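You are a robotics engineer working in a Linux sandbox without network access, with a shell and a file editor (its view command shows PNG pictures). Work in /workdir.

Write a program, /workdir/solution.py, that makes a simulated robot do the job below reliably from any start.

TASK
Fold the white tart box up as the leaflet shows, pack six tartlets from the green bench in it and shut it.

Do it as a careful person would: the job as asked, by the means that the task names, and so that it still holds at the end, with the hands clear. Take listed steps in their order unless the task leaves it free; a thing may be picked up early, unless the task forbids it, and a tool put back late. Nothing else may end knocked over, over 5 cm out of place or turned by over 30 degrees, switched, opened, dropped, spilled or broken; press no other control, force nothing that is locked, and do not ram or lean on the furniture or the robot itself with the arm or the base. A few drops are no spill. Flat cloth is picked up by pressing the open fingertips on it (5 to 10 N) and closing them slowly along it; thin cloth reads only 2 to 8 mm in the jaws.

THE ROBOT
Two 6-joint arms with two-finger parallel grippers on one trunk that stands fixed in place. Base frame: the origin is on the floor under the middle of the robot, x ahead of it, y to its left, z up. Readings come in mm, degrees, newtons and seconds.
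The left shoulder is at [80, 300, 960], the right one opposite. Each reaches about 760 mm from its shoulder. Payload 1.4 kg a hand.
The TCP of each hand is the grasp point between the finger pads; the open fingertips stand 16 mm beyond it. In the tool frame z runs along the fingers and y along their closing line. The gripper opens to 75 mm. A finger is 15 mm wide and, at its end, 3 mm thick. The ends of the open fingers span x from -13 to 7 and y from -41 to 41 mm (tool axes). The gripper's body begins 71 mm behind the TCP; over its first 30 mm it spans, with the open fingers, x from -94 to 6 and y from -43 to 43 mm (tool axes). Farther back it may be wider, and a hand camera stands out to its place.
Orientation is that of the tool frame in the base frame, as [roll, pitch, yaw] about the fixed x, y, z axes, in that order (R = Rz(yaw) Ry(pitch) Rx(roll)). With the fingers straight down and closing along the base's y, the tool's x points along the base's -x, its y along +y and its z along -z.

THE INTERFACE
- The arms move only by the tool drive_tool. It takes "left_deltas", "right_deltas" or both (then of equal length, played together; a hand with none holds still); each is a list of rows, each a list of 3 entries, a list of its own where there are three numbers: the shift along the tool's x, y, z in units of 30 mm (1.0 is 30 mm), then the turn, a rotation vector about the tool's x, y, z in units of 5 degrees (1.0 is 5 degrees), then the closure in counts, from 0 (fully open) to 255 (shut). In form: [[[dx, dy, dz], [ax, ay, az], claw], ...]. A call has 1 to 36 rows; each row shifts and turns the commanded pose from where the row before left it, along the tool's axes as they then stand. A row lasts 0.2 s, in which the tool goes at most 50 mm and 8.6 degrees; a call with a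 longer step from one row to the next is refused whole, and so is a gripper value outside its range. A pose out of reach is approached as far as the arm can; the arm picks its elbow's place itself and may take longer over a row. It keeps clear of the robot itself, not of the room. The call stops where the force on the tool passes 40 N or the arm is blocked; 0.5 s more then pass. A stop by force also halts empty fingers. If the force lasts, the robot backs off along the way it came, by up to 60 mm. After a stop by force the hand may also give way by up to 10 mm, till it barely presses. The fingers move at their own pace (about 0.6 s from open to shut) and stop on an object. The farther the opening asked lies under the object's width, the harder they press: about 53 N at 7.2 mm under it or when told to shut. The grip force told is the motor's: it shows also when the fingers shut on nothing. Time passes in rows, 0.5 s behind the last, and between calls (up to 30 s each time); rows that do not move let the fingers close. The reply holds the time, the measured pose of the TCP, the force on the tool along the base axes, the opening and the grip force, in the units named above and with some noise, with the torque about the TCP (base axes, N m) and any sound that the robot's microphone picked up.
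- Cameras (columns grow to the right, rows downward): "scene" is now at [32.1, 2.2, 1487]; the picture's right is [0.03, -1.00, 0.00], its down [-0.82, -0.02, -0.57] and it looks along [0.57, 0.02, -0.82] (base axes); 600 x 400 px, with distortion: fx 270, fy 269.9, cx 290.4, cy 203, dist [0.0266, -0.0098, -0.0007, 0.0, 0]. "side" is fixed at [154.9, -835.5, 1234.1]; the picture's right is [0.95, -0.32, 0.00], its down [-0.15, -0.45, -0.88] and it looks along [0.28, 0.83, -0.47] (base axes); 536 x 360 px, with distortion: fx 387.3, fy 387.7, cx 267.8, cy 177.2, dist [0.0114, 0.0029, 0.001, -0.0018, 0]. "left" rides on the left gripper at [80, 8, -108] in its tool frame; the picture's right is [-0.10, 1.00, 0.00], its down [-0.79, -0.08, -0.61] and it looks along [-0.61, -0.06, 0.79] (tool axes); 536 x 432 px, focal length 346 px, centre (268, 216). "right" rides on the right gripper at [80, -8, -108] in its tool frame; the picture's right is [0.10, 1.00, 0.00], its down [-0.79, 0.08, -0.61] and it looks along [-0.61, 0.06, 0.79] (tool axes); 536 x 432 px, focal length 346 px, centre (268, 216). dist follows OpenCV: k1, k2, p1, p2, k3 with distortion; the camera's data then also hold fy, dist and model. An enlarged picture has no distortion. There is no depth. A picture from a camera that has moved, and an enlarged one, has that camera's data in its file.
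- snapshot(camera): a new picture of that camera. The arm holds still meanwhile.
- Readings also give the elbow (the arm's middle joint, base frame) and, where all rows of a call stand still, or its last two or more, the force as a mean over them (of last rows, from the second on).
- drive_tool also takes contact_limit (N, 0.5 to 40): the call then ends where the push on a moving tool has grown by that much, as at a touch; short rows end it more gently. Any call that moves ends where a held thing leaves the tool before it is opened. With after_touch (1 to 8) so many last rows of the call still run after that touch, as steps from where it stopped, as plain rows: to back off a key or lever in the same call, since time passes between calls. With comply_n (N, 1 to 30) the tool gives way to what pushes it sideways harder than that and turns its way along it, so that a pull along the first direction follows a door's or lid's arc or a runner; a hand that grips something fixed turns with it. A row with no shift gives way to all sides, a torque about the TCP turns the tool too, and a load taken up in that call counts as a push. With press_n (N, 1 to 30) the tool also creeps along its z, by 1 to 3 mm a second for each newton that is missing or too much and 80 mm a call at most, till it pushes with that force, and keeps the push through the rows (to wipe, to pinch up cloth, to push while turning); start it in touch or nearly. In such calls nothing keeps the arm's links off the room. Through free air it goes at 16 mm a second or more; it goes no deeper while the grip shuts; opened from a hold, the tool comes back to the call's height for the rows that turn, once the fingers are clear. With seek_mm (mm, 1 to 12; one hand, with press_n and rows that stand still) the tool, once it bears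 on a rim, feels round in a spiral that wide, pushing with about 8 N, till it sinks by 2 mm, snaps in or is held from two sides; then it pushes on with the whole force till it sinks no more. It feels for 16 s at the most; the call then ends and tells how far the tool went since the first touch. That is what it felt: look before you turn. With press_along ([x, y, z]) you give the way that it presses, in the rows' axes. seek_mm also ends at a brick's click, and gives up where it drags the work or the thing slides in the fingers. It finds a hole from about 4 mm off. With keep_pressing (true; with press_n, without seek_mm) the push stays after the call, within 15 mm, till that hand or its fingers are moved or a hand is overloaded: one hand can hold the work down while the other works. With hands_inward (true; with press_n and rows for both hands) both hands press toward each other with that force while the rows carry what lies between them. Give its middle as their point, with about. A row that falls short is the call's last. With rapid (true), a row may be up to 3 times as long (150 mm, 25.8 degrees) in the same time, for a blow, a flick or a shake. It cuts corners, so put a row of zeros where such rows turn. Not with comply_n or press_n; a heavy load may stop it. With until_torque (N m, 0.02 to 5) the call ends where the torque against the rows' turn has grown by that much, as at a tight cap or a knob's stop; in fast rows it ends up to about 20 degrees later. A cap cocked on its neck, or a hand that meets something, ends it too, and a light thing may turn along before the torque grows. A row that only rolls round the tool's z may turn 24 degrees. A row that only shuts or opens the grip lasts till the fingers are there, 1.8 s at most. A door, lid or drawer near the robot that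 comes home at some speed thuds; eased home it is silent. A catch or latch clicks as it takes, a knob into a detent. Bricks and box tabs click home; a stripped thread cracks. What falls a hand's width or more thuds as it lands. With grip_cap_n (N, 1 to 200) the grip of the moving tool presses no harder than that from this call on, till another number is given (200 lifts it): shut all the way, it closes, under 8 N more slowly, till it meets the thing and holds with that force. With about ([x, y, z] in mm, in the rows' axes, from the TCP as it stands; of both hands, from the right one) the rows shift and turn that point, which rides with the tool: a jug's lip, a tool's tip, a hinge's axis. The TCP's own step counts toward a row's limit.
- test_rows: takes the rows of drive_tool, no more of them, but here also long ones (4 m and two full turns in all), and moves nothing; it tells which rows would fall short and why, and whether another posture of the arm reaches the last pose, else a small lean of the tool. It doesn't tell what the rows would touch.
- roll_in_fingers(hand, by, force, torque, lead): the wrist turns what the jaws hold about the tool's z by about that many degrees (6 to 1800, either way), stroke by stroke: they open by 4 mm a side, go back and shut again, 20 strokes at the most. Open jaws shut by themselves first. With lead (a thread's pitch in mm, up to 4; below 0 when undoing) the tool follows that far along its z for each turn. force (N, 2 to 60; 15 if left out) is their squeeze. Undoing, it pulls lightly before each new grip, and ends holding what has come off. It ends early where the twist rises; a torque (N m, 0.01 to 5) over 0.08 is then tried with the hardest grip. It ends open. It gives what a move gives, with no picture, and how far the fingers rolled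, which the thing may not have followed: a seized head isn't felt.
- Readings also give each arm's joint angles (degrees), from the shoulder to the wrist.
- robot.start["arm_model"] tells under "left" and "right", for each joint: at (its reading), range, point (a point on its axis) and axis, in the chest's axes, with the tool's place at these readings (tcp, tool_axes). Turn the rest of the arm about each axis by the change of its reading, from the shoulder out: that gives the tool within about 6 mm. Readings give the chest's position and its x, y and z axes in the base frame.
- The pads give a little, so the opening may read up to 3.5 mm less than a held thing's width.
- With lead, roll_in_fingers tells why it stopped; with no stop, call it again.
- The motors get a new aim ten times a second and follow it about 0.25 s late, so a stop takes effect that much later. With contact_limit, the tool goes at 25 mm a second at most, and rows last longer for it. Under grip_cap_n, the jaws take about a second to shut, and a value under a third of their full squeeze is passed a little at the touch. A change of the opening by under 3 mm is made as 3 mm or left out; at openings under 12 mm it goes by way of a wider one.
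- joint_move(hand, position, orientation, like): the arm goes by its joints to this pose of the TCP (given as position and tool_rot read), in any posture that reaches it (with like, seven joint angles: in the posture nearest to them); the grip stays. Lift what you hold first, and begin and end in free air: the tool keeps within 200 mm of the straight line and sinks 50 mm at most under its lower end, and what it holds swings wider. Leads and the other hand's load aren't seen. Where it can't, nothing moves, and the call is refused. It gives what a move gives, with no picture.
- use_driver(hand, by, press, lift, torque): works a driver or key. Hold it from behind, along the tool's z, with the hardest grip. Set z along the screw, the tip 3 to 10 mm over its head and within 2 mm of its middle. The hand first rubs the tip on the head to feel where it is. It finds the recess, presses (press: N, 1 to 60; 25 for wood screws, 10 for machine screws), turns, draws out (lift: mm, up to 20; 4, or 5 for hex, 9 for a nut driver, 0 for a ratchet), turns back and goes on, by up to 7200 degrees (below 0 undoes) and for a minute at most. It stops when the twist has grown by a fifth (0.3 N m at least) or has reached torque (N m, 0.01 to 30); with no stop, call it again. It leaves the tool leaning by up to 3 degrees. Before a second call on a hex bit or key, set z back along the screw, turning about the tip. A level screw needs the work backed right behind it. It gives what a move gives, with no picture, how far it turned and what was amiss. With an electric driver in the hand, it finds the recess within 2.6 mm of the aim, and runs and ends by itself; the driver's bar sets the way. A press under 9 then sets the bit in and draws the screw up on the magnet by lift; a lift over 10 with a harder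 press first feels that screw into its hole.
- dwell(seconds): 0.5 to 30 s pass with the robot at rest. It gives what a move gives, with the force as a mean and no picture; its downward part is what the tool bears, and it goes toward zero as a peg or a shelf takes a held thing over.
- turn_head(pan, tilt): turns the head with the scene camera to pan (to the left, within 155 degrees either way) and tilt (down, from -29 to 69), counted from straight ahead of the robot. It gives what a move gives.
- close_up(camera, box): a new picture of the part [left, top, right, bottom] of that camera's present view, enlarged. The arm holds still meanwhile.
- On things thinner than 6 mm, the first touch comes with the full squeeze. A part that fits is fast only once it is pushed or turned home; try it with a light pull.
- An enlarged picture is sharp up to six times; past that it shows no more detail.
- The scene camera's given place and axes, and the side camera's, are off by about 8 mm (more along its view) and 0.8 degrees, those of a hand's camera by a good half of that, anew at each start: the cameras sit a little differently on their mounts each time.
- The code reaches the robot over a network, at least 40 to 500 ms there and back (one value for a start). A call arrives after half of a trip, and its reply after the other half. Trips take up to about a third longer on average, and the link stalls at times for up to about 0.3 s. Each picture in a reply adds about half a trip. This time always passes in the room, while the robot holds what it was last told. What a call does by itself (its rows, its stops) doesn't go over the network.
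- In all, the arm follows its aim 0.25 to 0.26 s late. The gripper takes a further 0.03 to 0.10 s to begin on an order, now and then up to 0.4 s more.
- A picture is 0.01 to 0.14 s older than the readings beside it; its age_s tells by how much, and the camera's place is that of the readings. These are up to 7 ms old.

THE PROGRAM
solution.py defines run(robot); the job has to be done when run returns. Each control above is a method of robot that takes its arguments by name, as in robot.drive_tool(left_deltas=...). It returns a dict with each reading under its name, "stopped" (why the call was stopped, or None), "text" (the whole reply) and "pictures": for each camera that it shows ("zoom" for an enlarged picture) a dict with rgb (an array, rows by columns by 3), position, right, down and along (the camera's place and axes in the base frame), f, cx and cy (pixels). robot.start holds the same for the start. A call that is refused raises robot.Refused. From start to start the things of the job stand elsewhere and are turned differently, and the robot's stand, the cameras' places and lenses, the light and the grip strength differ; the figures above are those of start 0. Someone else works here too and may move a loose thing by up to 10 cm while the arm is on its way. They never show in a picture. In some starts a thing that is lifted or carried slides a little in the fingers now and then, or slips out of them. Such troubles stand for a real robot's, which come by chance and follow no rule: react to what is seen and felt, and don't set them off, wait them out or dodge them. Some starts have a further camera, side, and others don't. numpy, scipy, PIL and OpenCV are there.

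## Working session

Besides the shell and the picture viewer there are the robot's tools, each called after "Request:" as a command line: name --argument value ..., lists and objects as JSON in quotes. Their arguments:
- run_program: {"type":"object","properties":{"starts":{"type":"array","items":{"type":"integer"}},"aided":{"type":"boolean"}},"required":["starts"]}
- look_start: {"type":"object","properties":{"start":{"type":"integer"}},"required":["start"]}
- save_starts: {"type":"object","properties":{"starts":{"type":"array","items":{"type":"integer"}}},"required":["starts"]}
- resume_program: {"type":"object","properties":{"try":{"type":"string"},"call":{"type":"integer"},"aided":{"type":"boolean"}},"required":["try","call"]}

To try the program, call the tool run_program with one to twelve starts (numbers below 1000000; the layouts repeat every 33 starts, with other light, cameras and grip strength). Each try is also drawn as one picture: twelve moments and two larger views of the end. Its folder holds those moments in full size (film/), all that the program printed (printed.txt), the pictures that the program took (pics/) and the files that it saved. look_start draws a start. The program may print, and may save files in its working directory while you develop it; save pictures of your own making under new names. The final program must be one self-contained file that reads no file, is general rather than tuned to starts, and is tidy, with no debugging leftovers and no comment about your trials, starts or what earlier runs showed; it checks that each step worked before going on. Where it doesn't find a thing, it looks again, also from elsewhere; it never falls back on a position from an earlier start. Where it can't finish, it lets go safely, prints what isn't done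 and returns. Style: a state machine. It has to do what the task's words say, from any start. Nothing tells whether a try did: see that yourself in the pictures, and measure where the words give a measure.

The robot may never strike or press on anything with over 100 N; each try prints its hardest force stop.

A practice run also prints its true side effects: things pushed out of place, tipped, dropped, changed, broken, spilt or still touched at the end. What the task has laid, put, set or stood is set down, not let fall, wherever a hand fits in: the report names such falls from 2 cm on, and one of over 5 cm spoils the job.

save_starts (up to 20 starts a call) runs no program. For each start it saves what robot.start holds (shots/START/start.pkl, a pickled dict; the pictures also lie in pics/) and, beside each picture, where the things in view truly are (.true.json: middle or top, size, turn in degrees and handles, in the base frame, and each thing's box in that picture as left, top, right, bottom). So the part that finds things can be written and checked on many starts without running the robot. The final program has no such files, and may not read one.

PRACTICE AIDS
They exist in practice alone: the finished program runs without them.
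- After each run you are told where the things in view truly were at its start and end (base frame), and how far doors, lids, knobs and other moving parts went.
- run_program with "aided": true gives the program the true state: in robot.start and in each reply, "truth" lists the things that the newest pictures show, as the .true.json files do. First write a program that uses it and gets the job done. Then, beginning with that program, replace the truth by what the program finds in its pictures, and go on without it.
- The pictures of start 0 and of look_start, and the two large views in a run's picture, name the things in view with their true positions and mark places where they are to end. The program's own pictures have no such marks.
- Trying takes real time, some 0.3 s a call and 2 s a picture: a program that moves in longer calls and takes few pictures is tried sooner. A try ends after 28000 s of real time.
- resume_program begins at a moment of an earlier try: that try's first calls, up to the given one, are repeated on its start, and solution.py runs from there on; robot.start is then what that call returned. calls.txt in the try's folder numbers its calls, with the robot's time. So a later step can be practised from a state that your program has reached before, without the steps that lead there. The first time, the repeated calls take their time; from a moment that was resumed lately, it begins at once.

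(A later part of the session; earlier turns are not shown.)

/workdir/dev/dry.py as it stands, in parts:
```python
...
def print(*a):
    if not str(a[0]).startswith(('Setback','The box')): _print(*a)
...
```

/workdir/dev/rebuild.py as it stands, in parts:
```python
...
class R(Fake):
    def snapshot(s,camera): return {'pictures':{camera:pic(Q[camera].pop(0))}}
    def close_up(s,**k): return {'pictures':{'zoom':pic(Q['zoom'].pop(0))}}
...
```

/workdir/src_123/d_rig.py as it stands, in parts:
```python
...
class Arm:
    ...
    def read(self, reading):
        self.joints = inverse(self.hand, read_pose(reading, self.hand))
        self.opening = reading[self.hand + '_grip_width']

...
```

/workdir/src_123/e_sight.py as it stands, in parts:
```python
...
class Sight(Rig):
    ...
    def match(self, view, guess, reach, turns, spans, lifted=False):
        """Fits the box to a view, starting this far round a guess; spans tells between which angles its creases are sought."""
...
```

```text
truly, at the start (base frame, mm): white tart box middle [377.0, -289.0, 751.0], turned 173.0 degrees; tartlet middle [561.0, 114.0, 760.0], turned 119.0 degrees; white tart box inside top [377.0, -291.0, 753.0], turned 173.0 degrees; tartlet middle [500.0, 4.0, 760.0], turned 82.0 degrees; tartlet middle [296.0, 135.0, 760.0], turned -37.0 degrees; tartlet middle [384.0, 129.0, 760.0], turned 27.0 degrees; tartlet middle [490.0, -76.0, 760.0], turned -25.0 degrees; tartlet middle [299.0, -3.0, 760.0], turned -55.0 degrees; white tart box right front ear middle [263.0, -169.0, 751.0], turned to -0.0 degrees (shut 90.0, open 0.0); white tart box wall top middle [394.0, -158.0, 751.0], turned to -0.0 degrees (shut 90.0, open 0.0); white tart box inner wall middle [397.0, -131.0, 751.0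], turned to -0.0 degrees (shut 90.0, open 0.0); white tart box front wall middle [390.0, -186.0, 751.0], turned to -0.0 degrees (shut 90.0, open 0.0); white tart box right side middle [250.0, -273.0, 751.0], turned to 0.0 degrees (shut 90.0, open 0.0); white tart box left front ear middle [518.0, -201.0, 751.0], turned to -0.0 degrees (shut 90.0, open 0.0); white tart box right back ear middle [237.0, -375.0, 751.0], turned to 0.0 degrees (shut 90.0, open 0.0); white tart box back wall middle [364.0, -392.0, 751.0], turned to -0.0 degrees (shut 90.0, open 0.0)
truly, at the end (base frame, mm): white tart box middle [397.0, -145.0, 751.0], turned 176.0 degrees; tartlet middle [455.0, -125.0, 763.0], turned 5.0 degrees; white tart box inside top [396.0, -147.0, 753.0], turned 176.0 degrees; tartlet middle [396.0, -178.0, 763.0], turned -178.0 degrees; tartlet middle [338.0, -175.0, 763.0], turned 41.0 degrees; tartlet middle [451.0, -181.0, 763.0], turned -51.0 degrees; tartlet middle [343.0, -113.0, 763.0], turned 61.0 degrees; tartlet middle [405.0, -115.0, 763.0], turned 148.0 degrees; blue cooling block middle [225.0, 695.0, 785.0], turned 0.0 degrees; white tart box right back ear middle [314.0, -215.0, 776.0], turned to 89.4 degrees (shut 90.0, open 0.0); white tart box back wall middle [391.0, -225.0, 776.0], turned to 87.7 degrees (shut 90.0, open 0.0); forked post middle [270.0, -830.0, 793.0], turned -90.0 degrees; white tart box left back ear middle [467.0, -226.0, 775.0], turned to 89.5 degrees (shut 90.0, open 0.0); white tart box right lid wing middle [297.0, -142.0, 781.0], turned to 90.6 degrees (shut 90.0, open 0.0); apple ring middle [373.0, -805.0, 760.0], turned -90.0 degrees; white tart box right side middle [293.0, -137.0, 776.0], turned to 89.3 degrees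 (shut 90.0, open 0.0)
truly, parts that move: white tart box right front ear turns from 90 (shut) to 0 (open) degrees: -0 at the start, -3.7 to 149.6 on the way, 89.6 at the end; white tart box wall top turns from 90 (shut) to 0 (open) degrees: -0 at the start, -0.2 to 85.5 on the way, 80.4 at the end; white tart box inner wall turns from 90 (shut) to 0 (open) degrees: -0 at the start, -0 to 126.4 on the way, 98.6 at the end; white tart box front wall turns from 90 (shut) to 0 (open) degrees: -0 at the start, -1.7 to 90.6 on the way, 89.5 at the end; white tart box right side turns from 90 (shut) to 0 (open) degrees: 0 at the start, 0 to 137.1 on the way, 89.3 at the end; white tart box left front ear turns from 90 (shut) to 0 (open) degrees: -0 at the start, -27.8 to 146.5 on the way, 89.6 at the end; white tart box right back ear turns from 90 (shut) to 0 (open) degrees: 0 at the start, -3.8 to 153.7 on the way, 89.4 at the end; white tart box back wall turns from 90 (shut) to 0 (open) degrees: -0 at the start, -1.1 to 90.6 on the way, 87.7 at the end
The box is folded, packed and shut.

start 230: the program ran to its end; ended at 1945 s after 971 calls; force stops 0; side effects: none; picture: runs/123_start230/film.png
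truly, at the start (base frame, mm): white tart box middle [404.0, -242.0, 751.0], turned -179.0 degrees; tartlet middle [544.0, 87.0, 760.0], turned 136.0 degrees; white tart box inside top [404.0, -243.0, 753.0], turned -179.0 degrees; tartlet middle [413.0, 142.0, 760.0], turned 5.0 degrees; tartlet middle [438.0, 17.0, 760.0], turned -7.0 degrees; tartlet middle [528.0, -1.0, 760.0], turned 89.0 degrees; tartlet middle [350.0, -10.0, 760.0], turned -106.0 degrees; tartlet middle [310.0, 98.0, 760.0], turned -45.0 degrees; white tart box right front ear middle [273.0, -139.0, 751.0], turned to -0.0 degrees (shut 90.0, open 0.0); white tart box wall top middle [401.0, -110.0, 751.0], turned to -0.0 degrees (shut 90.0, open 0.0); white tart box front wall middle [402.0, -138.0, 751.0], turned to -0.0 degrees (shut 90.0, open 0.0); white tart box inner wall middle [401.0, -83.0, 751.0], turned to -0.0 degrees (shut 90.0, open 0.0); white tart box right side middle [275.0, -244.0, 751.0], turned to 0.0 degrees (shut 90.0, open 0.0); white tart box left front ear middle [530.0, -134.0, 751.0], turned to -0.0 degrees (shut 90.0, open 0.0); white tart box right back ear middle [277.0, -347.0, 751.0], turned to 0.0 degrees (shut 90.0, open 0.0); white tart box back wall middle [406.0, -345.0, 751.0], turned to -0.0 degrees (shut 90.0, open 0.0)
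truly, at the end (base frame, mm): white tart box middle [424.0, -130.0, 751.0], turned 171.0 degrees; tartlet middle [430.0, -103.0, 763.0], turned 35.0 degrees; white tart box inside top [423.0, -132.0, 753.0], turned 171.0 degrees; tartlet middle [420.0, -163.0, 763.0], turned 69.0 degrees; tartlet middle [367.0, -148.0, 763.0], turned -164.0 degrees; tartlet middle [478.0, -173.0, 763.0], turned 25.0 degrees; tartlet middle [484.0, -118.0, 763.0], turned 26.0 degrees; tartlet middle [373.0, -97.0, 763.0], turned 58.0 degrees; blue cooling block middle [275.0, 695.0, 785.0], turned 0.0 degrees; white tart box right back ear middle [336.0, -194.0, 776.0], turned to 89.4 degrees (shut 90.0, open 0.0); white tart box back wall middle [412.0, -210.0, 776.0], turned to 87.5 degrees (shut 90.0, open 0.0); forked post middle [320.0, -830.0, 793.0], turned -90.0 degrees; white tart box left back ear middle [487.0, -217.0, 775.0], turned to 89.5 degrees (shut 90.0, open 0.0); apple ring middle [423.0, -805.0, 760.0], turned -90.0 degrees; white tart box right lid wing middle [325.0, -120.0, 780.0], turned to 92.0 degrees (shut 90.0, open 0.0); white tart box lid middle [423.0, -137.0, 799.0], turned to 93.6 degrees (shut 90.0, open 0.0)
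truly, parts that move: white tart box right front ear turns from 90 (shut) to 0 (open) degrees: -0 at the start, -9.5 to 149.7 on the way, 89.6 at the end; white tart box wall top turns from 90 (shut) to 0 (open) degrees: -0 at the start, -0.9 to 82.9 on the way, 77.5 at the end; white tart box front wall turns from 90 (shut) to 0 (open) degrees: -0 at the start, -5.6 to 90.7 on the way, 89.6 at the end; white tart box inner wall turns from 90 (shut) to 0 (open) degrees: -0 at the start, -0 to 126.9 on the way, 101.4 at the end; white tart box right side turns from 90 (shut) to 0 (open) degrees: 0 at the start, 0 to 140.6 on the way, 89.4 at the end; white tart box left front ear turns from 90 (shut) to 0 (open) degrees: -0 at the start, -28 to 144.4 on the way, 89.6 at the end; white tart box right back ear turns from 90 (shut) to 0 (open) degrees: 0 at the start, -9.7 to 154.3 on the way, 89.4 at the end; white tart box back wall turns from 90 (shut) to 0 (open) degrees: -0 at the start, -0.5 to 90.6 on the way, 87.5 at the end
The box is folded, packed and shut.

start 231: the program ran to its end; ended at 1431 s after 897 calls; force stops 0; side effects: none; picture: runs/123_start231/film.png
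truly, at the start (base frame, mm): white tart box middle [441.0, -94.0, 751.0], turned 165.0 degrees; tartlet middle [388.0, 171.0, 760.0], turned -89.0 degrees; white tart box inside top [441.0, -96.0, 753.0], turned 165.0 degrees; tartlet middle [389.0, 295.0, 760.0], turned -41.0 degrees; tartlet middle [580.0, 150.0, 760.0], turned 87.0 degrees; tartlet middle [463.0, 152.0, 760.0], turned -25.0 degrees; tartlet middle [619.0, 256.0, 760.0], turned 123.0 degrees; tartlet middle [482.0, 294.0, 760.0], turned 22.0 degrees; white tart box right side middle [317.0, -60.0, 751.0], turned to 0.0 degrees (shut 90.0, open 0.0); white tart box right back ear middle [290.0, -160.0, 751.0], turned to 0.0 degrees (shut 90.0, open 0.0); white tart box right front ear middle [345.0, 41.0, 751.0], turned to -0.0 degrees (shut 90.0, open 0.0); white tart box back wall middle [414.0, -194.0, 751.0], turned to -0.0 degrees (shut 90.0, open 0.0); white tart box right lid wing middle [273.0, -261.0, 751.0], turned to 0.0 degrees (shut 90.0, open 0.0); white tart box front wall middle [468.0, 6.0, 751.0], turned to -0.0 degrees (shut 90.0, open 0.0); white tart box wall top middle [476.0, 33.0, 751.0], turned to -0.0 degrees (shut 90.0, open 0.0); white tart box inner wall middle [483.0, 59.0, 751.0], turned to -0.0 degrees (shut 90.0, open 0.0)
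truly, at the end (base frame, mm): white tart box middle [402.0, -128.0, 751.0], turned 175.0 degrees; tartlet middle [459.0, -106.0, 763.0], turned -139.0 degrees; white tart box inside top [402.0, -130.0, 753.0], turned 175.0 degrees; tartlet middle [348.0, -97.0, 763.0], turned -109.0 degrees; tartlet middle [345.0, -151.0, 763.0], turned -147.0 degrees; tartlet middle [454.0, -165.0, 763.0], turned 89.0 degrees; tartlet middle [403.0, -99.0, 763.0], turned 23.0 degrees; tartlet middle [399.0, -159.0, 763.0], turned 38.0 degrees; forked post middle [370.0, -680.0, 793.0], turned -90.0 degrees; forked post middle [370.0, -750.0, 793.0], turned -90.0 degrees; white tart box right back ear middle [319.0, -197.0, 776.0], turned to 89.4 degrees (shut 90.0, open 0.0); apple ring middle [473.0, -656.0, 760.0], turned -90.0 degrees; white tart box back wall middle [395.0, -208.0, 776.0], turned to 87.5 degrees (shut 90.0, open 0.0); white tart box left back ear middle [471.0, -210.0, 775.0], turned to 89.5 degrees (shut 90.0, open 0.0); white tart box right lid wing middle [303.0, -124.0, 780.0], turned to 90.7 degrees (shut 90.0, open 0.0); small blue board middle [517.0, -700.0, 753.0], turned -90.0 degrees
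truly, parts that move: white tart box right side turns from 90 (shut) to 0 (open) degrees: 0 at the start, 0 to 138.2 on the way, 89.9 at the end; white tart box right back ear turns from 90 (shut) to 0 (open) degrees: 0 at the start, -5.5 to 155.7 on the way, 89.4 at the end; white tart box right front ear turns from 90 (shut) to 0 (open) degrees: -0 at the start, -5.3 to 147.9 on the way, 89.6 at the end; white tart box back wall turns from 90 (shut) to 0 (open) degrees: -0 at the start, -0.9 to 90.6 on the way, 87.5 at the end; white tart box right lid wing turns from 90 (shut) to 0 (open) degrees: 0 at the start, 0 to 153.9 on the way, 90.7 at the end; white tart box front wall turns from 90 (shut) to 0 (open) degrees: -0 at the start, -1 to 90.7 on the way, 89.5 at the end; white tart box wall top turns from 90 (shut) to 0 (open) degrees: -0 at the start, -2 to 87.2 on the way, 80.8 at the end; white tart box inner wall turns from 90 (shut) to 0 (open) degrees: -0 at the start, -0 to 126.4 on the way, 98.2 at the end
Setback in folding the near front ear: a row fell short
The box is folded, packed and shut.
```

```bash
cd /workdir && grep -n "def roll_front" -B75 -A75 src/g_fold.py | cut -d- -f2- | cut -c1-200; ls runs/123_start215 runs/123_start215/film; cat runs/123_start215/printed.txt
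```

```text
        self.move(arm, (T, 0), step=3, rest=3, yielding=True)
        self.check_pinch(arm, name)
        rest = sprung(target) + seconds / 4
        self.expect(self.box.bent({name: rest}), name, side)
        self.move(arm, [self.ear_pose(name, a, *grip) for a in np.linspace(angle + ahead, target, 21)], twist=8)
        self.take(self.robot.dwell(seconds=seconds))
        self.show(arm, 'top')
        self.move(arm, [self.ear_pose(name, a, *grip) for a in np.linspace(target, rest, 10)], twist=8)
        self.let_go(arm, 26, -45 * arm.aim[:3, 2])

    def fold_front_ear(self, name):
        def plan():
            spots = [(x, -152, CARD) for x in ((35, 0, -30) if name == 'far front ear' else (-60, -30, 0))]
            choice, poses = self.plan_ear(name, 150, (78, 86))
            return choice, self.plan_press(self.left, apply(self.box.place, spots), self.right.sweep(poses, 20))

        if self.ready(plan, self.work_places(), SIDES):
            choice, T = plan()
            self.press(self.left, T, 10)
            self.look()
            self.fold_ear(name, choice, 150, 5)
            self.release(self.left)

    def fold_back_ear(self, name):
        def plan():
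            walls = [wall for wall in (*SIDES, 'front wall') if wall != PANELS[name][0]]
            choice, poses = self.plan_ear(name, 155, (90,))
            return choice, self.plan_grip([self.left], walls, [(self.box.place, self.right.sweep(poses, 10))])

        if self.ready(plan, self.work_places(), SIDES):
            choice, grip = plan()
            self.grip(*grip)
            self.look()
            self.fold_ear(name, choice, 155, 15)
            self.let_go(self.left, 24, 50 * UP)

    def start_inner_wall(self):
        if self.ready(lambda: (self.plan_prise(*INNER_WALL), self.plan_roll()), self.work_places(), SIDES):
            self.prise(*INNER_WALL)

    def plan_upright(self, name, rival):
        """How the jaws stand astride a side with one fingertip on the floor: their pose when open, then their pose and opening
        when they have set the side upright, and how far back they are clear of it."""
        arm, crease, span = self.right, self.box.crease(name), WIDTHS[name]
        things = self.standing(*hanging_on(name))
        inset, tilt = min(50, OPEN - 10 - span * cos(self.box.angles[name])), 8
        width = CARD / 2 + inset * cos(tilt) + span * cos(95 - tilt)

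        def place(choice, opening):
            return shift(z=-2) @ crease @ astride(tilt, -inset, opening, *choice)

        def score(choice):
            room = min(arm.room(place(choice, OPEN), OPEN, rival, things), arm.room(place(choice, OPEN) @ shift(z=-75), OPEN))
            return min(room, 12) - .05 * abs(choice[1]) - .1 * abs(choice[0]) if room > 3 else None

        choice = best([(a, lean, flip) for a in (0, -20, -40) for lean in (0, -15, 15, -28, 28, -40, 40) for flip in (1, -1)],
                      score, 'holding the ' + name)
        return place(choice, OPEN), (place(choice, width), width), span / cos(choice[1])

    def rolling(self, points, lean):
        return [(self.box.crease('front wall') @ leading_tip(*point, 47, lean, 1), point[3]) for point in points]

    def raising(self):
        return RAISE if self.box.angles['front wall'] < 30 else RAISE_AGAIN

    def plan_roll(self):
        """The left hand's lean for the roll, and the right hand's hold on the far side."""
        def score(lean):
            room = self.left.leeway(self.rolling(self.raising() + ROLL + SQUEEZE, lean), None, None, tartlet_balls(self.tartlets))
            return min(room, 10) - .2 * abs(lean - 21) if room > 3.5 else None

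        lean = best([15, 18, 21, 24, 27, 30], score, 'the front wall')
        self.plan_lock(self.left.sweep(self.rolling(SQUEEZE[-1:], lean), None), 4)
        return lean, self.plan_upright('far side', self.left.sweep(self.rolling(self.raising() + ROLL, lean), None))

252:    def roll_front(self):
        """The left hand shovels the front wall up, rolls the inner wall over the ears and squeezes the two together."""
        if not self.ready(self.plan_roll, self.work_places(), SIDES):
            return
        left, right, path = self.left, self.right, self.rolling
        lean, (T, upright, clear) = self.plan_roll()
        log('roll', lean)
        self.approach(right, T @ shift(z=-clear - 25), T @ shift(z=-clear - 10), OPEN)
        self.move(right, [T @ shift(z=-12), T, (T, None, -14 * UP)], step=8, rest=0)
        self.show(right, 'hold')
        self.look()
        axes, way = self.box.crease('front wall')[:3, :3], self.raising()
        raising = [(*item, axes @ unit([-point[1], 0, -point[0]]) * 1.5) for item, point in zip(path(way, lean), way)]
        self.approach(left, raising[0][0], raising[0][0], raising[0][1])
        self.expect(self.box.bent({'front wall': 48, 'wall top': 25, 'inner wall': 62}), *hanging_on('front wall'))
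        self.move(left, path(way[1:3], lean), step=9)
        self.move(left, raising[3:-1], step=9, twist=4, yielding=True)
        self.show(left, 'up')
        self.move(right, upright, step=2)
        self.move(left, raising[-1:], step=9, twist=4, yielding=True)
        for item, point in zip(path(ROLL, lean), ROLL):
            for _ in range(4):
                self.track(left, [item], 16, step=9, twist=4, yielding=True)
                if left.pose[2, 3] - left.aim[2, 3] < 6 or point[2] > 20:
                    break
            self.show(left, 'roll')
        self.move(left, left.aim, push=-4 * UP, yielding=True)
        self.move(right, right.aim, width=upright[1] + 7, yielding=True)
        for item in path(SQUEEZE, lean):
            self.move(left, [item], step=9, rest=2, yielding=True)
        self.move(left, left.aim, width=0, push=(0, 0, 0), rest=4, yielding=True)
        self.check_pinch(left, 'rolled wall', 6, 11.5)
        self.let_go(right, OPEN, -70 * right.aim[:3, 2])
        self.mark('squeezed')
        self.lock_front()

    def plan_lock(self, rival, least):
        """Where the right fingertips press on the wall's top. Under load the command lies well beside the hand and needs room, too."""
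        arm, crease = self.right, self.box.crease('front wall')

        def place(choice):
            along, roll, lean = choice
            return fingertips(apply(crease, [-3.5, along, 56]), crease[:3, :3] @ heading(roll), crease[:3, :3] @ [0, sin(lean), -cos(lean)])

        def score(choice):
            room, q = arm.leeway([place(choice), shift(z=40) @ place(choice)], 0, rival), arm.solve(place(choice))
            loaded = gap_between(arm.cover(q + arm.give(q) @ (-30 * UP), 0), rival) / 3 + 2
            return min(room, loaded, 8) - .02 * abs(choice[0]) - 3 * abs(sin(choice[1])) - .2 * choice[2] if room > least else None

        return place(best([(a, roll, lean) for a in (-55, -70, -85) for roll in range(0, 360, 30) for lean in (0, 8, 16)], score, 'the wall top'))

    def lock_front(self):
        """The right hand presses on the rolled wall's top while the left one works the inner wall till both tabs click home."""
        left, right = self.left, self.right
        T = self.plan_lock(np.vstack([left.cover(q, 12) for q in (left.goal, left.joints)]), 0)
        slack, inward = self.box, -self.box.crease('front wall')[:3, 0]
        self.expect(self.box.bent(LOCKED))
        self.move(right, right.aim, width=0, rest=2)
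        self.press(right, T, 20, confirm=False)
        if right.pose[2, 3] < T[2, 3] - 13:
            raise Setback('the fingertips missed the top of the front wall')
        for attempt in range(8):
            if self.clicks > 1:
                break
            if attempt == 1:
                self.move(left, shift(z=BENCH + 13 - apply(left.pose, [0, 0, TIP])[2]) @ left.aim, step=6, yielding=True)
            if attempt in (2, 4, 6):
                T = shift(*inward * {2: 2, 4: -5, 6: 3}[attempt]) @ T
                self.move(right, [(right.aim, None, (0, 0, 0)), shift(z=8) @ T], step=5)
                self.settle(right)
                self.move(right, [shift(z=-3) @ T, (shift(z=-3) @ T, None, -14 * UP)], step=5, rest=0)
            self.move(left, left.aim, width=0, rest=5, grip_cap_n=200 if attempt % 2 else 5, yielding=True)
            self.move(right, right.aim, push=-28 * UP, rest=2)
            self.show(right, 'pressed')
            self.move(left, left.aim, width=12.5, rest=4, grip_cap_n=200, yielding=True)
            self.show(left, 'eased')
runs/123_start215:
calls.txt
film
film.png
pics
printed.txt
solution.py

runs/123_start215/film:
00_0s.png
01_48s.png
02_93s.png
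03_155s.png
04_221s.png
05_364s.png
06_510s.png
07_740s.png
08_867s.png
09_1106s.png
10_1292s.png
11_1557s.png
Setback in locking the front wall: stopped in row 7 (right hand): the force on the tool passed its limit at 173 N (the readings are from after the stop); the commanded pose is now the measured one
The box is folded, packed and shut.
```

```bash
cd /workdir && cat dev/rebuild.py dev/zooms.py; grep -vE "drive_tool|test_rows" runs/123_start215/calls.txt | awk '{printf "%s:%s:%s ", $1,$2,$4}' | cut -c1-3000; grep -h "force" runs/115_*/printed.txt | cut -c1-130
```

```text
# rebuilds a mark for a try of the final build from its pictures: rebuild.py run call state
exec(open('/workdir/dev/offl.py').read())
from PIL import Image
run,call,state=sys.argv[1],int(sys.argv[2]),int(sys.argv[3])
D=f'/workdir/runs/{run}/pics/'
def pic(f):
    d=json.load(open(f[:-3]+'json'));d={k:np.array(v) if isinstance(v,list) else v for k,v in d.items()};d['rgb']=np.array(Image.open(f).convert('RGB'));return d
fs=sorted(glob.glob(D+'*.png'),key=lambda f:int(os.path.basename(f).split('_')[0]))
Q={k:[f for f in fs if f.endswith(k+'.png') and '/000_' not in f] for k in ('scene','zoom','left','right')}
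cu=[int(c[0]) for c in map(str.split,open(D+'../calls.txt')) if c[-1]=='close_up'];Z=dict(zip(cu,Q['zoom']))
st=pickle.load(open(sorted(glob.glob('/workdir/shots/*/start.pkl'))[0],'rb'))
eyes={h:invert(read_pose(st,h))@camera_pose(st['pictures'][h]) for h in SIGN}
start=dict(st);start['pictures']={k:pic(D+f'000_{k}.png') for k in ('scene','left','right')}
for h in SIGN:
    T=camera_pose(start['pictures'][h])@invert(eyes[h]);start[h+'_position']=T[:3,3];start[h+'_tool_rot']=Rotation.from_matrix(T[:3,:3]).as_euler('xyz',degrees=True)
class R(Fake):
    def snapshot(s,camera): return {'pictures':{camera:pic(Q[camera].pop(0))}}
    def close_up(s,**k): return {'pictures':{'zoom':pic(Q['zoom'].pop(0))}}
r=R();r.start=start
class J(Off):
    __init__=Job.__init__;look=Job.look
    def reach(s,arm,T,w): arm.goal=arm.joints=arm.solve(T);arm.width=arm.opening=w
    def viewpoints(s,arm,n):
        n=0
        while Q[arm.hand][n:] and int(os.path.basename(Q[arm.hand][n]).split('_')[0])<int(os.path.basename(Q['zoom'][0]).split('_')[0]): n+=1
        return [arm.aim]*n
s=J(r);s.park(s.left);s.park(s.right);s.survey()
np.set_printoptions(precision=1)
print('blank',s.box.place[:2,3],bearing(s.box.place[:,0]),s.tartlets)
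for a in s.left,s.right: print(a.offsets,offset(np.eye(4),a.mount))
s.park(s.left);s.park(s.right)
i=cu.index(call);Q['zoom']=[Z[cu[i-1]]]*9;s.clicks=2
s.box=Box(s.packing_places()[0],{**dict.fromkeys(NAMES[1:],0.),**{n:90. for n in NAMES[1:]},'back wall':35.,'lid':0.,'flap':65.}).bent(LOCKED)
s.unsure=LID;s.look();Q['zoom']=[Z[call]];s.find_tartlets();s.box=s.box.bent(LOCKED)
print(s.box.place[:2,3],bearing(s.box.place[:,0]),{k:round(v) for k,v in s.box.angles.items()},s.tartlets)
s.state,s.informed,s.packed_at=state,True,s.box.place
def dump(o): return (type(o).__name__,{k:dump(v) for k,v in o.__dict__.items()}) if type(o).__name__ in KINDS else o
d={k:dump(v) for k,v in s.__dict__.items() if k not in('robot','reading','result','sightings')};d['_truth']=({},None,[]);d['G']=np.eye(4)
pickle.dump({call:(call,zlib.compress(pickle.dumps(d)))},open(D+'../marks.pkl','wb'))
import glob,re,sys
from PIL import Image,ImageDraw
run,a,n=sys.argv[1],int(sys.argv[2]),int(sys.argv[3]);cols=int(sys.argv[4]) if len(sys.argv)>4 else 6
fs=sorted(glob.glob(f'runs/{run}/pics/*zoom.png'),key=lambda f:int(re.search(r'/(\d+)_zoom',f)[1]))
cu=[c for c in map(str.split,open(f'runs/{run}/calls.txt')) if c[-1]=='close_up']
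sel=[p for p in zip(fs,cu[-len(fs):]) if int(p[1][0])>=a][:n]
W=1560//cols;H=W*3//4
m=Image.new('RGB',(W*cols,H*-(-len(sel)//cols)))
for i,(f,c) in enumerate(sel):
    im=Image.open(f);im.thumbnail((W,H));im=im.point(lambda v:min(255,int(v*1.4)));ImageDraw.Draw(im).text((2,2),c[0]+' '+c[1],fill='yellow');m.paste(im,(i%cols*W,i//cols*H))
m.save('m.png')
3:5.0:joint_move 6:7.2:joint_move 7:8.5:turn_head 8:8.6:snapshot 9:8.7:close_up 10:9.2:close_up 11:9.5:close_up 12:9.7:close_up 15:16.3:dwell 16:16.4:snapshot 19:20.0:dwell 20:20.1:snapshot 23:24.3:dwell 24:24.4:snapshot 27:29.1:dwell 28:29.1:snapshot 31:36.2:dwell 32:36.2:snapshot 35:41.5:dwell 36:41.6:snapshot 39:49.2:dwell 40:49.3:snapshot 43:55.5:dwell 44:55.6:snapshot 47:58.7:dwell 48:58.8:snapshot 51:63.2:dwell 52:63.3:snapshot 55:66.7:dwell 56:66.8:snapshot 62:82.8:dwell 63:82.9:snapshot 66:89.3:dwell 67:89.4:snapshot 70:97.2:dwell 71:97.2:snapshot 74:105.5:dwell 75:105.6:snapshot 78:114.0:dwell 79:114.1:snapshot 82:118.4:dwell 83:118.5:snapshot 86:122.0:dwell 87:122.0:snapshot 90:126.7:dwell 91:126.8:snapshot 94:131.7:dwell 95:131.8:snapshot 98:134.8:dwell 99:134.9:snapshot 102:138.2:dwell 103:138.2:snapshot 106:146.6:close_up 107:146.8:close_up 108:147.0:close_up 109:147.2:close_up 110:147.5:close_up 113:151.4:close_up 134:187.1:close_up 135:187.8:close_up 138:191.3:close_up 153:216.0:close_up 154:216.8:close_up 157:221.3:close_up 165:249.7:dwell 171:257.9:close_up 172:259.4:close_up 175:264.4:close_up 192:292.9:close_up 193:293.4:close_up 196:296.9:close_up 203:322.1:dwell 209:332.0:close_up 210:332.9:close_up 213:341.5:close_up 219:347.5:close_up 222:351.5:close_up 229:369.9:dwell 239:388.2:close_up 240:389.5:close_up 243:396.4:close_up 249:402.4:close_up 252:407.0:close_up 259:424.6:dwell 269:440.5:close_up 270:441.9:close_up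 273:446.5:close_up 288:472.6:close_up 289:473.3:close_up 292:477.7:close_up 307:503.6:close_up 308:504.3:close_up 311:508.1:close_up 316:514.1:close_up 319:518.5:close_up 380:599.0:joint_move 383:604.9:joint_move 384:605.0:close_up 385:607.0:close_up 388:610.7:close_up 394:617.9:close_up 397:622.4:close_up 439:681.2:close_up 440:683.3:close_up 443:690.0:close_up 449:697.3:close_up 452:702.0:close_up 460:734.0:dwell 470:751.3:close_up 471:752.6:close_up 474:758.9:close_up 480:766.8:close_up 483:769.9:close_up 490:797.3:dwell 500:813.8:close_up 501:815.0:close_up 504:820.0:close_up 511:853.3:dwell 517:866.5:close_up 518:867.4:close_up 521:873.7:close_up 528:886.0:close_up 538:935.4:dwell 544:944.9:close_up 553:994.4:dwell 559:1003.7:close_up 565:1017.2:close_up 566:1017.5:close_up 569:1022.5:close_up 575:1029.7:close_up 584:1046.0:dwell 594:1060.4:close_up 595:1061.5:close_up 600:1074.5:snapshot 609:1085.9:dwell 610:1087.0:dwell 615:1091.9:dwell 616:1093.0:dwell 620:1103.0:dwell 621:1103.1:snapshot 622:1103.2:close_up 631:1119.7:joint_move 632:1119.8:close_up 633:1120.1:close_up 636:1126.4:joint_move 637:1126.5:snapshot 646:1137.0:dwell 647:1138.1:dwell 651:1147.1:dwell 652:1147.2:snapshot 653:1147.3:close_up 663:1163.5:joint_move 664:1163.6:close_up 665:1163.9:close_up 670:1170.0:snapshot 681:1183.2:dwell 682:1184.2:dwell 687:1196.5:dwell 688:1196.6:snapshot 689:1196.7:close_up 700:1213.5:joint_move 701:1213.5:close_up 702:1213.8:close_up 707:1223.8:snapshot 714:1232.2:dwell 715:1233.3:dwell 721:1243.6:dwell 722:1
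Setback in folding the far side: stopped in row 12 (right hand): the force on the tool passed its limit at 40 N (the readings are 
Setback in folding the near side: stopped in row 3 (right hand): the force on the tool passed its limit at 40 N (the readings are 
Setback in folding the back wall: stopped in row 1 (right hand): the force on the tool passed its limit at 40 N (the readings are 
Setback in folding the near side: stopped in row 1 (right hand): the force on the tool passed its limit at 47 N (the readings are 
```

```bash
cd /workdir && sed -n '305,386p' runs/123_start215/calls.txt | awk '{printf "%s:%s:%s ", $1,$2,substr($4,1,2)}'; echo; sed -n '325,345p' src/g_fold.py; grep -nE "^(RAISE|ROLL|SQUEEZE|LOCKED|RAISE_AGAIN)" -A1 src/g_fold.py; python3 dev/zooms.py 123_start215 307 9 3
```

```text
305:499.9:te 306:503.5:dr 307:503.6:cl 308:504.3:cl 309:505.2:te 310:508.0:dr 311:508.1:cl 312:509.3:dr 313:510.5:dr 314:510.6:te 315:514.0:dr 316:514.1:cl 317:514.4:te 318:518.4:dr 319:518.5:cl 320:519.7:dr 321:520.9:dr 322:522.1:dr 323:524.9:dr 324:527.7:dr 325:527.8:te 326:529.8:dr 327:530.9:dr 328:532.1:dr 329:533.7:dr 330:535.3:dr 331:536.3:dr 332:537.7:dr 333:537.8:te 334:538.8:dr 335:538.9:te 336:539.9:dr 337:540.9:dr 338:540.9:te 339:542.1:dr 340:543.9:dr 341:545.6:dr 342:547.4:dr 343:548.6:dr 344:550.4:dr 345:552.6:dr 346:553.8:dr 347:555.5:dr 348:555.6:te 349:557.2:dr 350:558.4:dr 351:559.6:dr 352:560.8:dr 353:560.9:te 354:563.6:dr 355:565.4:dr 356:565.5:te 357:567.2:dr 358:569.2:dr 359:570.8:dr 360:572.6:dr 361:572.6:te 362:573.9:dr 363:575.4:dr 364:579.0:dr 365:579.8:dr 366:580.8:dr 367:581.9:dr 368:583.1:dr 369:583.2:te 370:585.4:dr 371:587.2:dr 372:587.3:te 373:589.3:dr 374:590.7:dr 375:591.9:dr 376:593.7:dr 377:594.9:dr 378:595.0:te 379:598.2:dr 380:599.0:jo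 381:599.1:te 382:604.1:dr 383:604.9:jo 384:605.0:cl 385:607.0:cl 386:607.7:te 
            self.show(right, 'pressed')
            self.move(left, left.aim, width=12.5, rest=4, grip_cap_n=200, yielding=True)
            self.show(left, 'eased')
        self.before = slack
        self.release(right)
        self.let_go(left, 26 if self.clicks > 1 else 60, 55 * UP)

    def locked(self):
        return self.clicks > 1 and self.box.angles['front wall'] > 76

    def plan_back(self):
        """The right hand's poses that roll the tray, held by a side, from flat to upright over its back crease."""
        arm, box = self.right, self.box
        hinge = box.crease('back wall')

        def poses(choice, count):
            slide, wall, *grip = choice
            T = box.crease(wall) @ along_panel(90, 23, 0, *grip)
            return [hinge @ shift(-slide * min(a / 25, 1), 0, min(a / 4, 2)) @ spin([0, 1, 0], a) @ invert(hinge) @ T for a in np.linspace(0, 90, count)]

        def score(choice):
5:LOCKED = {'front wall': 90, 'wall top': 83, 'inner wall': 97, 'near side': 89.5, 'far side': 89.5, 'near front ear': 90, 'far front ear': 90}
6-# Places for the box: farther from the robot than the bench asks for, y, and turn.
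--
11:RAISE = [(-135, 40, 52, 0), (-124, 9, 52, 0), (-71, 9, 52, 0), (-65, 24, 52, 0), (-54, 42, 53, 10), (-39, 56, 54, 22), (-23, 64, 55, 30),
12-         (-6, 68, 55, 34), (12, 67, 52, 38)]
13:RAISE_AGAIN = [(-60, 85, 50, 56), (-45, 75, 50, 56), (-30, 68, 50, 56), (10, 69, 50, 56), (17, 69, 50, 56), (26, 70, 48, 54)]
14:ROLL = [(24, 62, 44, 46), (33, 50, 28, 47), (35, 40, 12, 46), (32, 30, 0, 42)]
15:SQUEEZE = [(28, 31, 0, 32), (22, 31, 0, 25), (16, 30, 0, 18), (10, 30, 0, 10)]
16-
```

View /workdir/m.png

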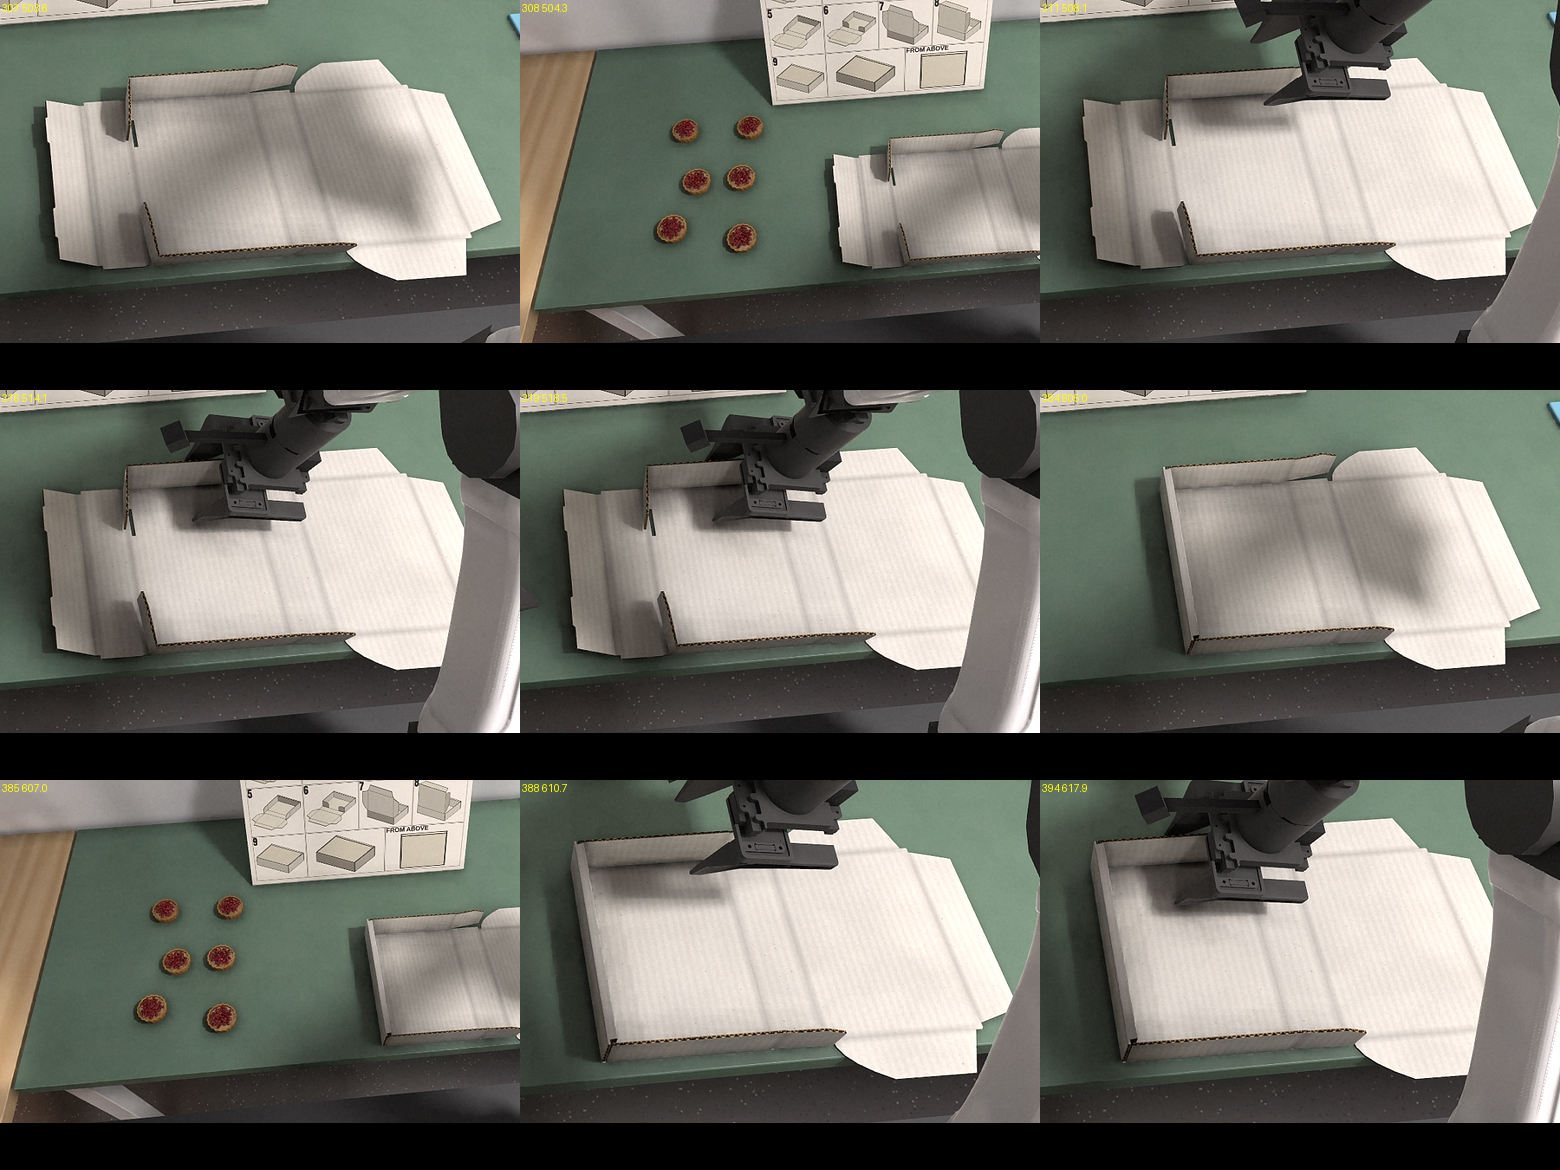

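```bash
cd /workdir && cat > solution.py <<'EOF'
def run(robot):
    s=robot.start
    print(s['text'][:1500])
    print([(t['name'][15:],t.get('now'),t['centre']) for t in s.get('truth',[]) if 'box' in t['name']])
    robot.close_up(camera='scene',box=[230,150,430,290])
    robot.snapshot(camera='right');robot.snapshot(camera='left')
EOF
for d in runs/09[5-9]* runs/10* runs/11[0-4]*; do if [ -f $d/log.txt ]; then python3 - $d <<'PY'
import sys,re
L=open(sys.argv[1]+'/log.txt').read().split('\n');o=[];on=False
for l in L:
    if 'squeezed' in l: on=True;o.append('|')
    elif on and (re.match(r'\s*(look|@|SETB)',l)):
        on=False
        if 'SETB' in l:o.append(l[:60])
    elif on:
        m=re.match(r'\s*> (press|pressed) r tips \[(.*?)\].*?F \[(.*?)\]',l)
        I=lambda s:[int(float(x)) for x in s.split()]
        if m:o.append(f"{I(m[2])[1]},{I(m[2])[2]}/{I(m[3])[2]}")
        if 'click' in l:o.append('C'*l.count('click'))
        if 'share' in l:o.append('s'+l.split()[-1])
if o: print(sys.argv[1][5:8],sys.argv[1][14:],' '.join(o))
PY
fi; done
```

```text
095 0 | -76,49/23 s0.9 -77,48/27 -76,44/28 -76,44/29 -75,44/28 -75,44/28 -76,43/28 -75,44/29 -75,44/28 | -76,49/23 CC -75,44/28
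095 1 | -75,50/22 s0.9 -76,48/26 CC
095 10 | -74,47/21 CC -72,42/26
095 11 | -76,49/22 -74,43/29 CC
095 5 | -78,46/19 -76,44/27 -76,44/27 -76,44/25 -76,44/27 -77,44/26 -77,44/28 -77,44/27 -77,44/28
095 7 | -77,49/22 -75,43/27 -74,43/27 CC
095 9 | -80,49/21 -79,42/27 -79,42/28 -79,42/28 -79,42/28 -78,42/27 -78,42/27 -80,42/28 -79,42/28
096 10 | -75,49/20 -74,44/29 -73,44/28 -70,43/27 CC
096 11 | -73,50/21 -72,46/27 -72,46/27 CC
096 12 | -73,49/22 -71,43/27 CC
096 13 | -74,50/21 -72,43/27 -72,43/28 CC
096 2 | -71,42/20 -70,37/26 -71,37/27 SETBACK stopped in row 6 (right hand): the force on the tool | -77,42/20 -76,37/27 -76,36/26 -72,37/28 -72,37/27 -59,-1/14 -59,-1/14 -50,-2/16 -50,-2/16
096 3 | -74,51/23 -72,46/29 CC
096 4 | -72,53/23 s0.8 -72,51/24 -71,45/29 CC -68,44/27
096 5 | -70,50/22 -68,43/28 CC
096 8 | -74,50/21 s0.8 -73,50/23 -72,44/29 CC
096 9 | -72,51/23 -73,44/28 CC
097 0 | -76,51/20 s0.8 -76,50/21 -75,46/28 CC SETBACK a row fell short ['park:948', 'reach:939', 'travel:8
097 14 | -71,50/21 s0.8 -71,49/23 -71,45/28 CC
097 2 | s0.5 -72,51/12 s0.4 -73,51/14 -71,44/28 -69,43/26 CC
097 6 | -77,48/23 s0.8 -76,47/25 -75,42/28 CC
097 7 | -74,50/21 -72,43/27 -70,42/28 CC
097 8 | -75,50/21 s0.9 -73,47/27 -71,46/29 CC
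099 0 | -74,51/23 s0.8 -74,49/24 -72,45/30 CC
099 1 | -78,50/22 -76,44/28 -76,44/28 CC -73,45/28
099 11 | -71,50/22 -69,44/28 CC
099 14 | s0.7 -74,51/17 s0.5 -75,51/17 -71,42/27 CC
099 15 | -73,50/24 -73,47/28 -72,46/28 CC
099 16 | -72,53/24 s0.9 -71,47/27 CC
099 17 | -74,52/24 -72,46/29 -70,44/30 -69,45/30 -69,45/30 CC
099 18 | s0.9 -76,50/21 s0.6 -76,50/19 -76,45/27 CC
099 19 | s0.7 -73,53/17 s0.5 -73,53/19 -70,44/30 CC SETBACK a row fell short ['with_room:1965', 'roll_front:1597
099 2 | s0.5 -75,50/12 s0.4 -75,50/14 -74,42/29 -72,43/28 -72,43/29 CC
099 7 | -74,50/21 -72,45/27 -71,44/27 SETBACK stopped in row 13 (left hand): the held thing left t | -83,45/19 -82,42/26 -83,42/26 -83,43/26 -83,43/26 -90,36/24 -90,35/24 -84,43/26 -84,43/26
099 8 | -74,51/20 -72,44/28 CC
105 10 | -74,49/20 -72,46/28 -70,44/26 -70,45/26 -70,45/26 -75,45/27 -75,45/26 CC
105 12 | -73,49/22 -73,46/30 -72,44/29 CC
105 13 | -75,50/22 -73,44/28 -72,43/28 CC
105 3 | -74,51/22 s0.9 -74,50/27 -74,45/28 CC
105 35 | s0.4 -76,52/12 s0.4 SETBACK a row fell short ['with_room:1970', 'roll_front:1604 | s0.8 -75,50/16 s0.5 -75,50/15 -74,45/28 -69,44/26 CC
105 4 | -74,52/23 s0.8 -73,51/24 -72,45/30 CC
105 40 | -72,51/21 -72,45/28 -70,45/29 -70,48/26 CC
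105 44 | -72,49/21 -72,47/28 -71,46/29 CC
105 5 | -72,50/22 -70,44/28 -70,43/28 -68,46/29 CC
105 6 | -75,49/21 s0.9 -74,47/25 -74,45/28 CC
105 9 | -73,52/23 -72,46/29 -71,44/30 -68,45/28 -68,45/28 CC
111 20 | -70,47/21 -68,43/27 CC
111 21 | -75,52/23 -72,45/28 CC
111 22 | -72,50/21 -72,47/28 -71,46/28 -67,47/26 -67,47/26 -75,47/26 -74,47/26 -72,47/25 -72,47/26 CC
111 23 | -73,52/22 -70,47/28 -71,46/29 CC -67,47/27
111 24 | -75,53/23 -73,46/28 -72,46/30 -68,46/31 -68,46/30 CC
111 25 | -73,49/23 s0.7 -73,50/22 -72,44/29 CC
111 26 | -73,53/23 -70,46/29 CC
111 27 | s0.9 -74,52/20 s0.7 -74,51/22 -73,45/27 -70,47/29 -70,47/29 -76,45/28 -75,45/28 -74,47/29 -73,47/28 | s0.5 -72,52/16 s0.4 -72,52/17 -71,44/28 CC
111 28 | -72,54/23 -69,47/29 -69,47/30 CC
111 30 | s0.5 -76,51/13 s0.4 -75,51/14 -73,45/28 s0.8 -70,47/22 s0.8 -70,47/22 s0.7 -76,47/19 s0.6 -77,48/18 s0.7 -73,48/19 s0.7 -73,48/20 | -72,48/20 CC -70,43/28
111 31 | -72,48/22 -70,43/28 CC
114 29 | s0.8 -75,56/19 s0.5 -75,56/18 -73,48/29 -69,48/29 -69,48/30 CC
```

Request:
resume_program --try "123_start215" --call 373 --aided true

```text
start 215: the program crashed; ended at 589 s after 0 calls; force stops 1, the hardest at 173 N; side effects: tart box front is still touched; tart box inner is still touched; picture: runs/124_start215/film.png
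truly, at the start (base frame, mm): white tart box middle [402.0, -122.0, 751.0], turned -174.0 degrees; tartlet middle [440.0, 127.0, 760.0], turned 2.0 degrees; white tart box inside top [403.0, -123.0, 753.0], turned -174.0 degrees; tartlet middle [440.0, 205.0, 760.0], turned 30.0 degrees; tartlet middle [548.0, 113.0, 760.0], turned 61.0 degrees; tartlet middle [354.0, 240.0, 760.0], turned -36.0 degrees; tartlet middle [327.0, 125.0, 760.0], turned -84.0 degrees; tartlet middle [552.0, 233.0, 760.0], turned 138.0 degrees; white tart box right front ear middle [263.0, -32.0, 751.0], turned to -0.0 degrees (shut 90.0, open 0.0); white tart box right side middle [274.0, -136.0, 751.0], turned to 0.0 degrees (shut 90.0, open 0.0); white tart box front wall middle [391.0, -18.0, 751.0], turned to -0.0 degrees (shut 90.0, open 0.0); white tart box wall top middle [388.0, 9.0, 751.0], turned to -0.0 degrees (shut 90.0, open 0.0); white tart box inner wall middle [385.0, 36.0, 751.0], turned to -0.0 degrees (shut 90.0, open 0.0); white tart box right back ear middle [286.0, -238.0, 751.0], turned to 0.0 degrees (shut 90.0, open 0.0); white tart box back wall middle [414.0, -225.0, 751.0], turned to -0.0 degrees (shut 90.0, open 0.0); white tart box left front ear middle [518.0, -3.0, 751.0], turned to -0.0 degrees (shut 90.0, open 0.0)
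truly, at the end (base frame, mm): white tart box middle [364.0, -211.0, 751.0], turned 179.0 degrees; tartlet middle [440.0, 127.0, 760.0], turned 2.0 degrees; white tart box inside top [364.0, -212.0, 753.0], turned 179.0 degrees; tartlet middle [440.0, 205.0, 760.0], turned 30.0 degrees; tartlet middle [548.0, 113.0, 760.0], turned 61.0 degrees; tartlet middle [354.0, 240.0, 760.0], turned -36.0 degrees; tartlet middle [327.0, 125.0, 760.0], turned -84.0 degrees; tartlet middle [552.0, 233.0, 760.0], turned 138.0 degrees; white tart box right front ear middle [290.0, -134.0, 777.0], turned to 89.6 degrees (shut 90.0, open 0.0); white tart box left front ear middle [440.0, -136.0, 777.0], turned to 89.6 degrees (shut 90.0, open 0.0); white tart box front wall middle [365.0, -132.0, 776.0], turned to 89.7 degrees (shut 90.0, open 0.0); white tart box inner wall middle [365.0, -138.0, 778.0], turned to 104.2 degrees (shut 90.0, open 0.0); white tart box wall top middle [365.0, -135.0, 801.0], turned to 76.1 degrees (shut 90.0, open 0.0); white tart box left side middle [468.0, -212.0, 776.0], turned to 88.7 degrees (shut 90.0, open 0.0); white tart box right side middle [259.0, -209.0, 776.0], turned to 88.6 degrees (shut 90.0, open 0.0); white tart box left back ear middle [471.0, -315.0, 776.0], turned to -8.7 degrees (shut 90.0, open 0.0)
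truly, parts that move: white tart box right front ear turns from 90 (shut) to 0 (open) degrees: -0 at the start, -3.9 to 150 on the way, 89.6 at the end; white tart box right side turns from 90 (shut) to 0 (open) degrees: 0 at the start, 0 to 137.2 on the way, 88.6 at the end; white tart box front wall turns from 90 (shut) to 0 (open) degrees: -0 at the start, -0.5 to 90.7 on the way, 89.7 at the end; white tart box wall top turns from 90 (shut) to 0 (open) degrees: -0 at the start, -0.1 to 76.1 on the way, 76.1 at the end; white tart box inner wall turns from 90 (shut) to 0 (open) degrees: -0 at the start, -0 to 126.7 on the way, 104.2 at the end; white tart box right back ear turns from 90 (shut) to 0 (open) degrees: 0 at the start, -4.1 to 0 on the way, -1 at the end; white tart box back wall turns from 90 (shut) to 0 (open) degrees: -0 at the start, -1.1 to 0.1 on the way, -0 at the end; white tart box left front ear turns from 90 (shut) to 0 (open) degrees: -0 at the start, -21.6 to 149.4 on the way, 89.6 at the end
time: 589.3
left_position: [320.0, -136.0, 774.7]
left_tool_rot: [179.0, 22.2, 177.8]
left_ft_force: [0.1, 0.0, 0.5]
left_mean force: [1.07, -2.36, 5.21]
left_moment: [-0.15, -0.1, 0.01]
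left_grip_width: 9.4
left_gripper_force: 5.8
left_joint angles: [61.5, 58.6, 0.0, 63.6, 47.0, 109.5, 57.6]
left_elbow: [177.1, 83.9, 1097.8]
right_position: [423.1, -165.4, 771.5]
right_tool_rot: [-165.2, 7.6, 86.6]
right_ft_force: [1.2, -0.2, 1.3]
right_mean force: [1.2, -2.33, 22.06]
right_moment: [0.04, 0.13, 0.05]
right_grip_width: 0.0
right_gripper_force: 0.0
right_joint angles: [15.2, 49.4, 0.0, 83.9, 63.2, 92.2, 109.9]
right_elbow: [272.9, -241.9, 1131.9]
right joints allow a turn about the tool's z of: [0.0, -100.0]
chest position: [-0.1, 0.1, 959.7]
chest axes: [[1.0, 0.0, 0.0001], [0.0, 1.0, 0.0], [-0.0001, 0.0, 1.0]]
head pan, tilt: [-5.0, 57.9]
stops so far: 1, the hardest at 173 N
stopped in row 7 (right hand): the force on the tool passed its limit at 173 N (the readings are from after the stop); the commanded pose is now the measured one
Traceback (most recent call last):
  File "solution.py", line 4, in run
    print([(t['name'][15:],t.get('now'),t['centre']) for t in s.get('truth',[]) if 'box' in t['name']])
                                        ~^^^^^^^^^^
KeyError: 'centre'
```

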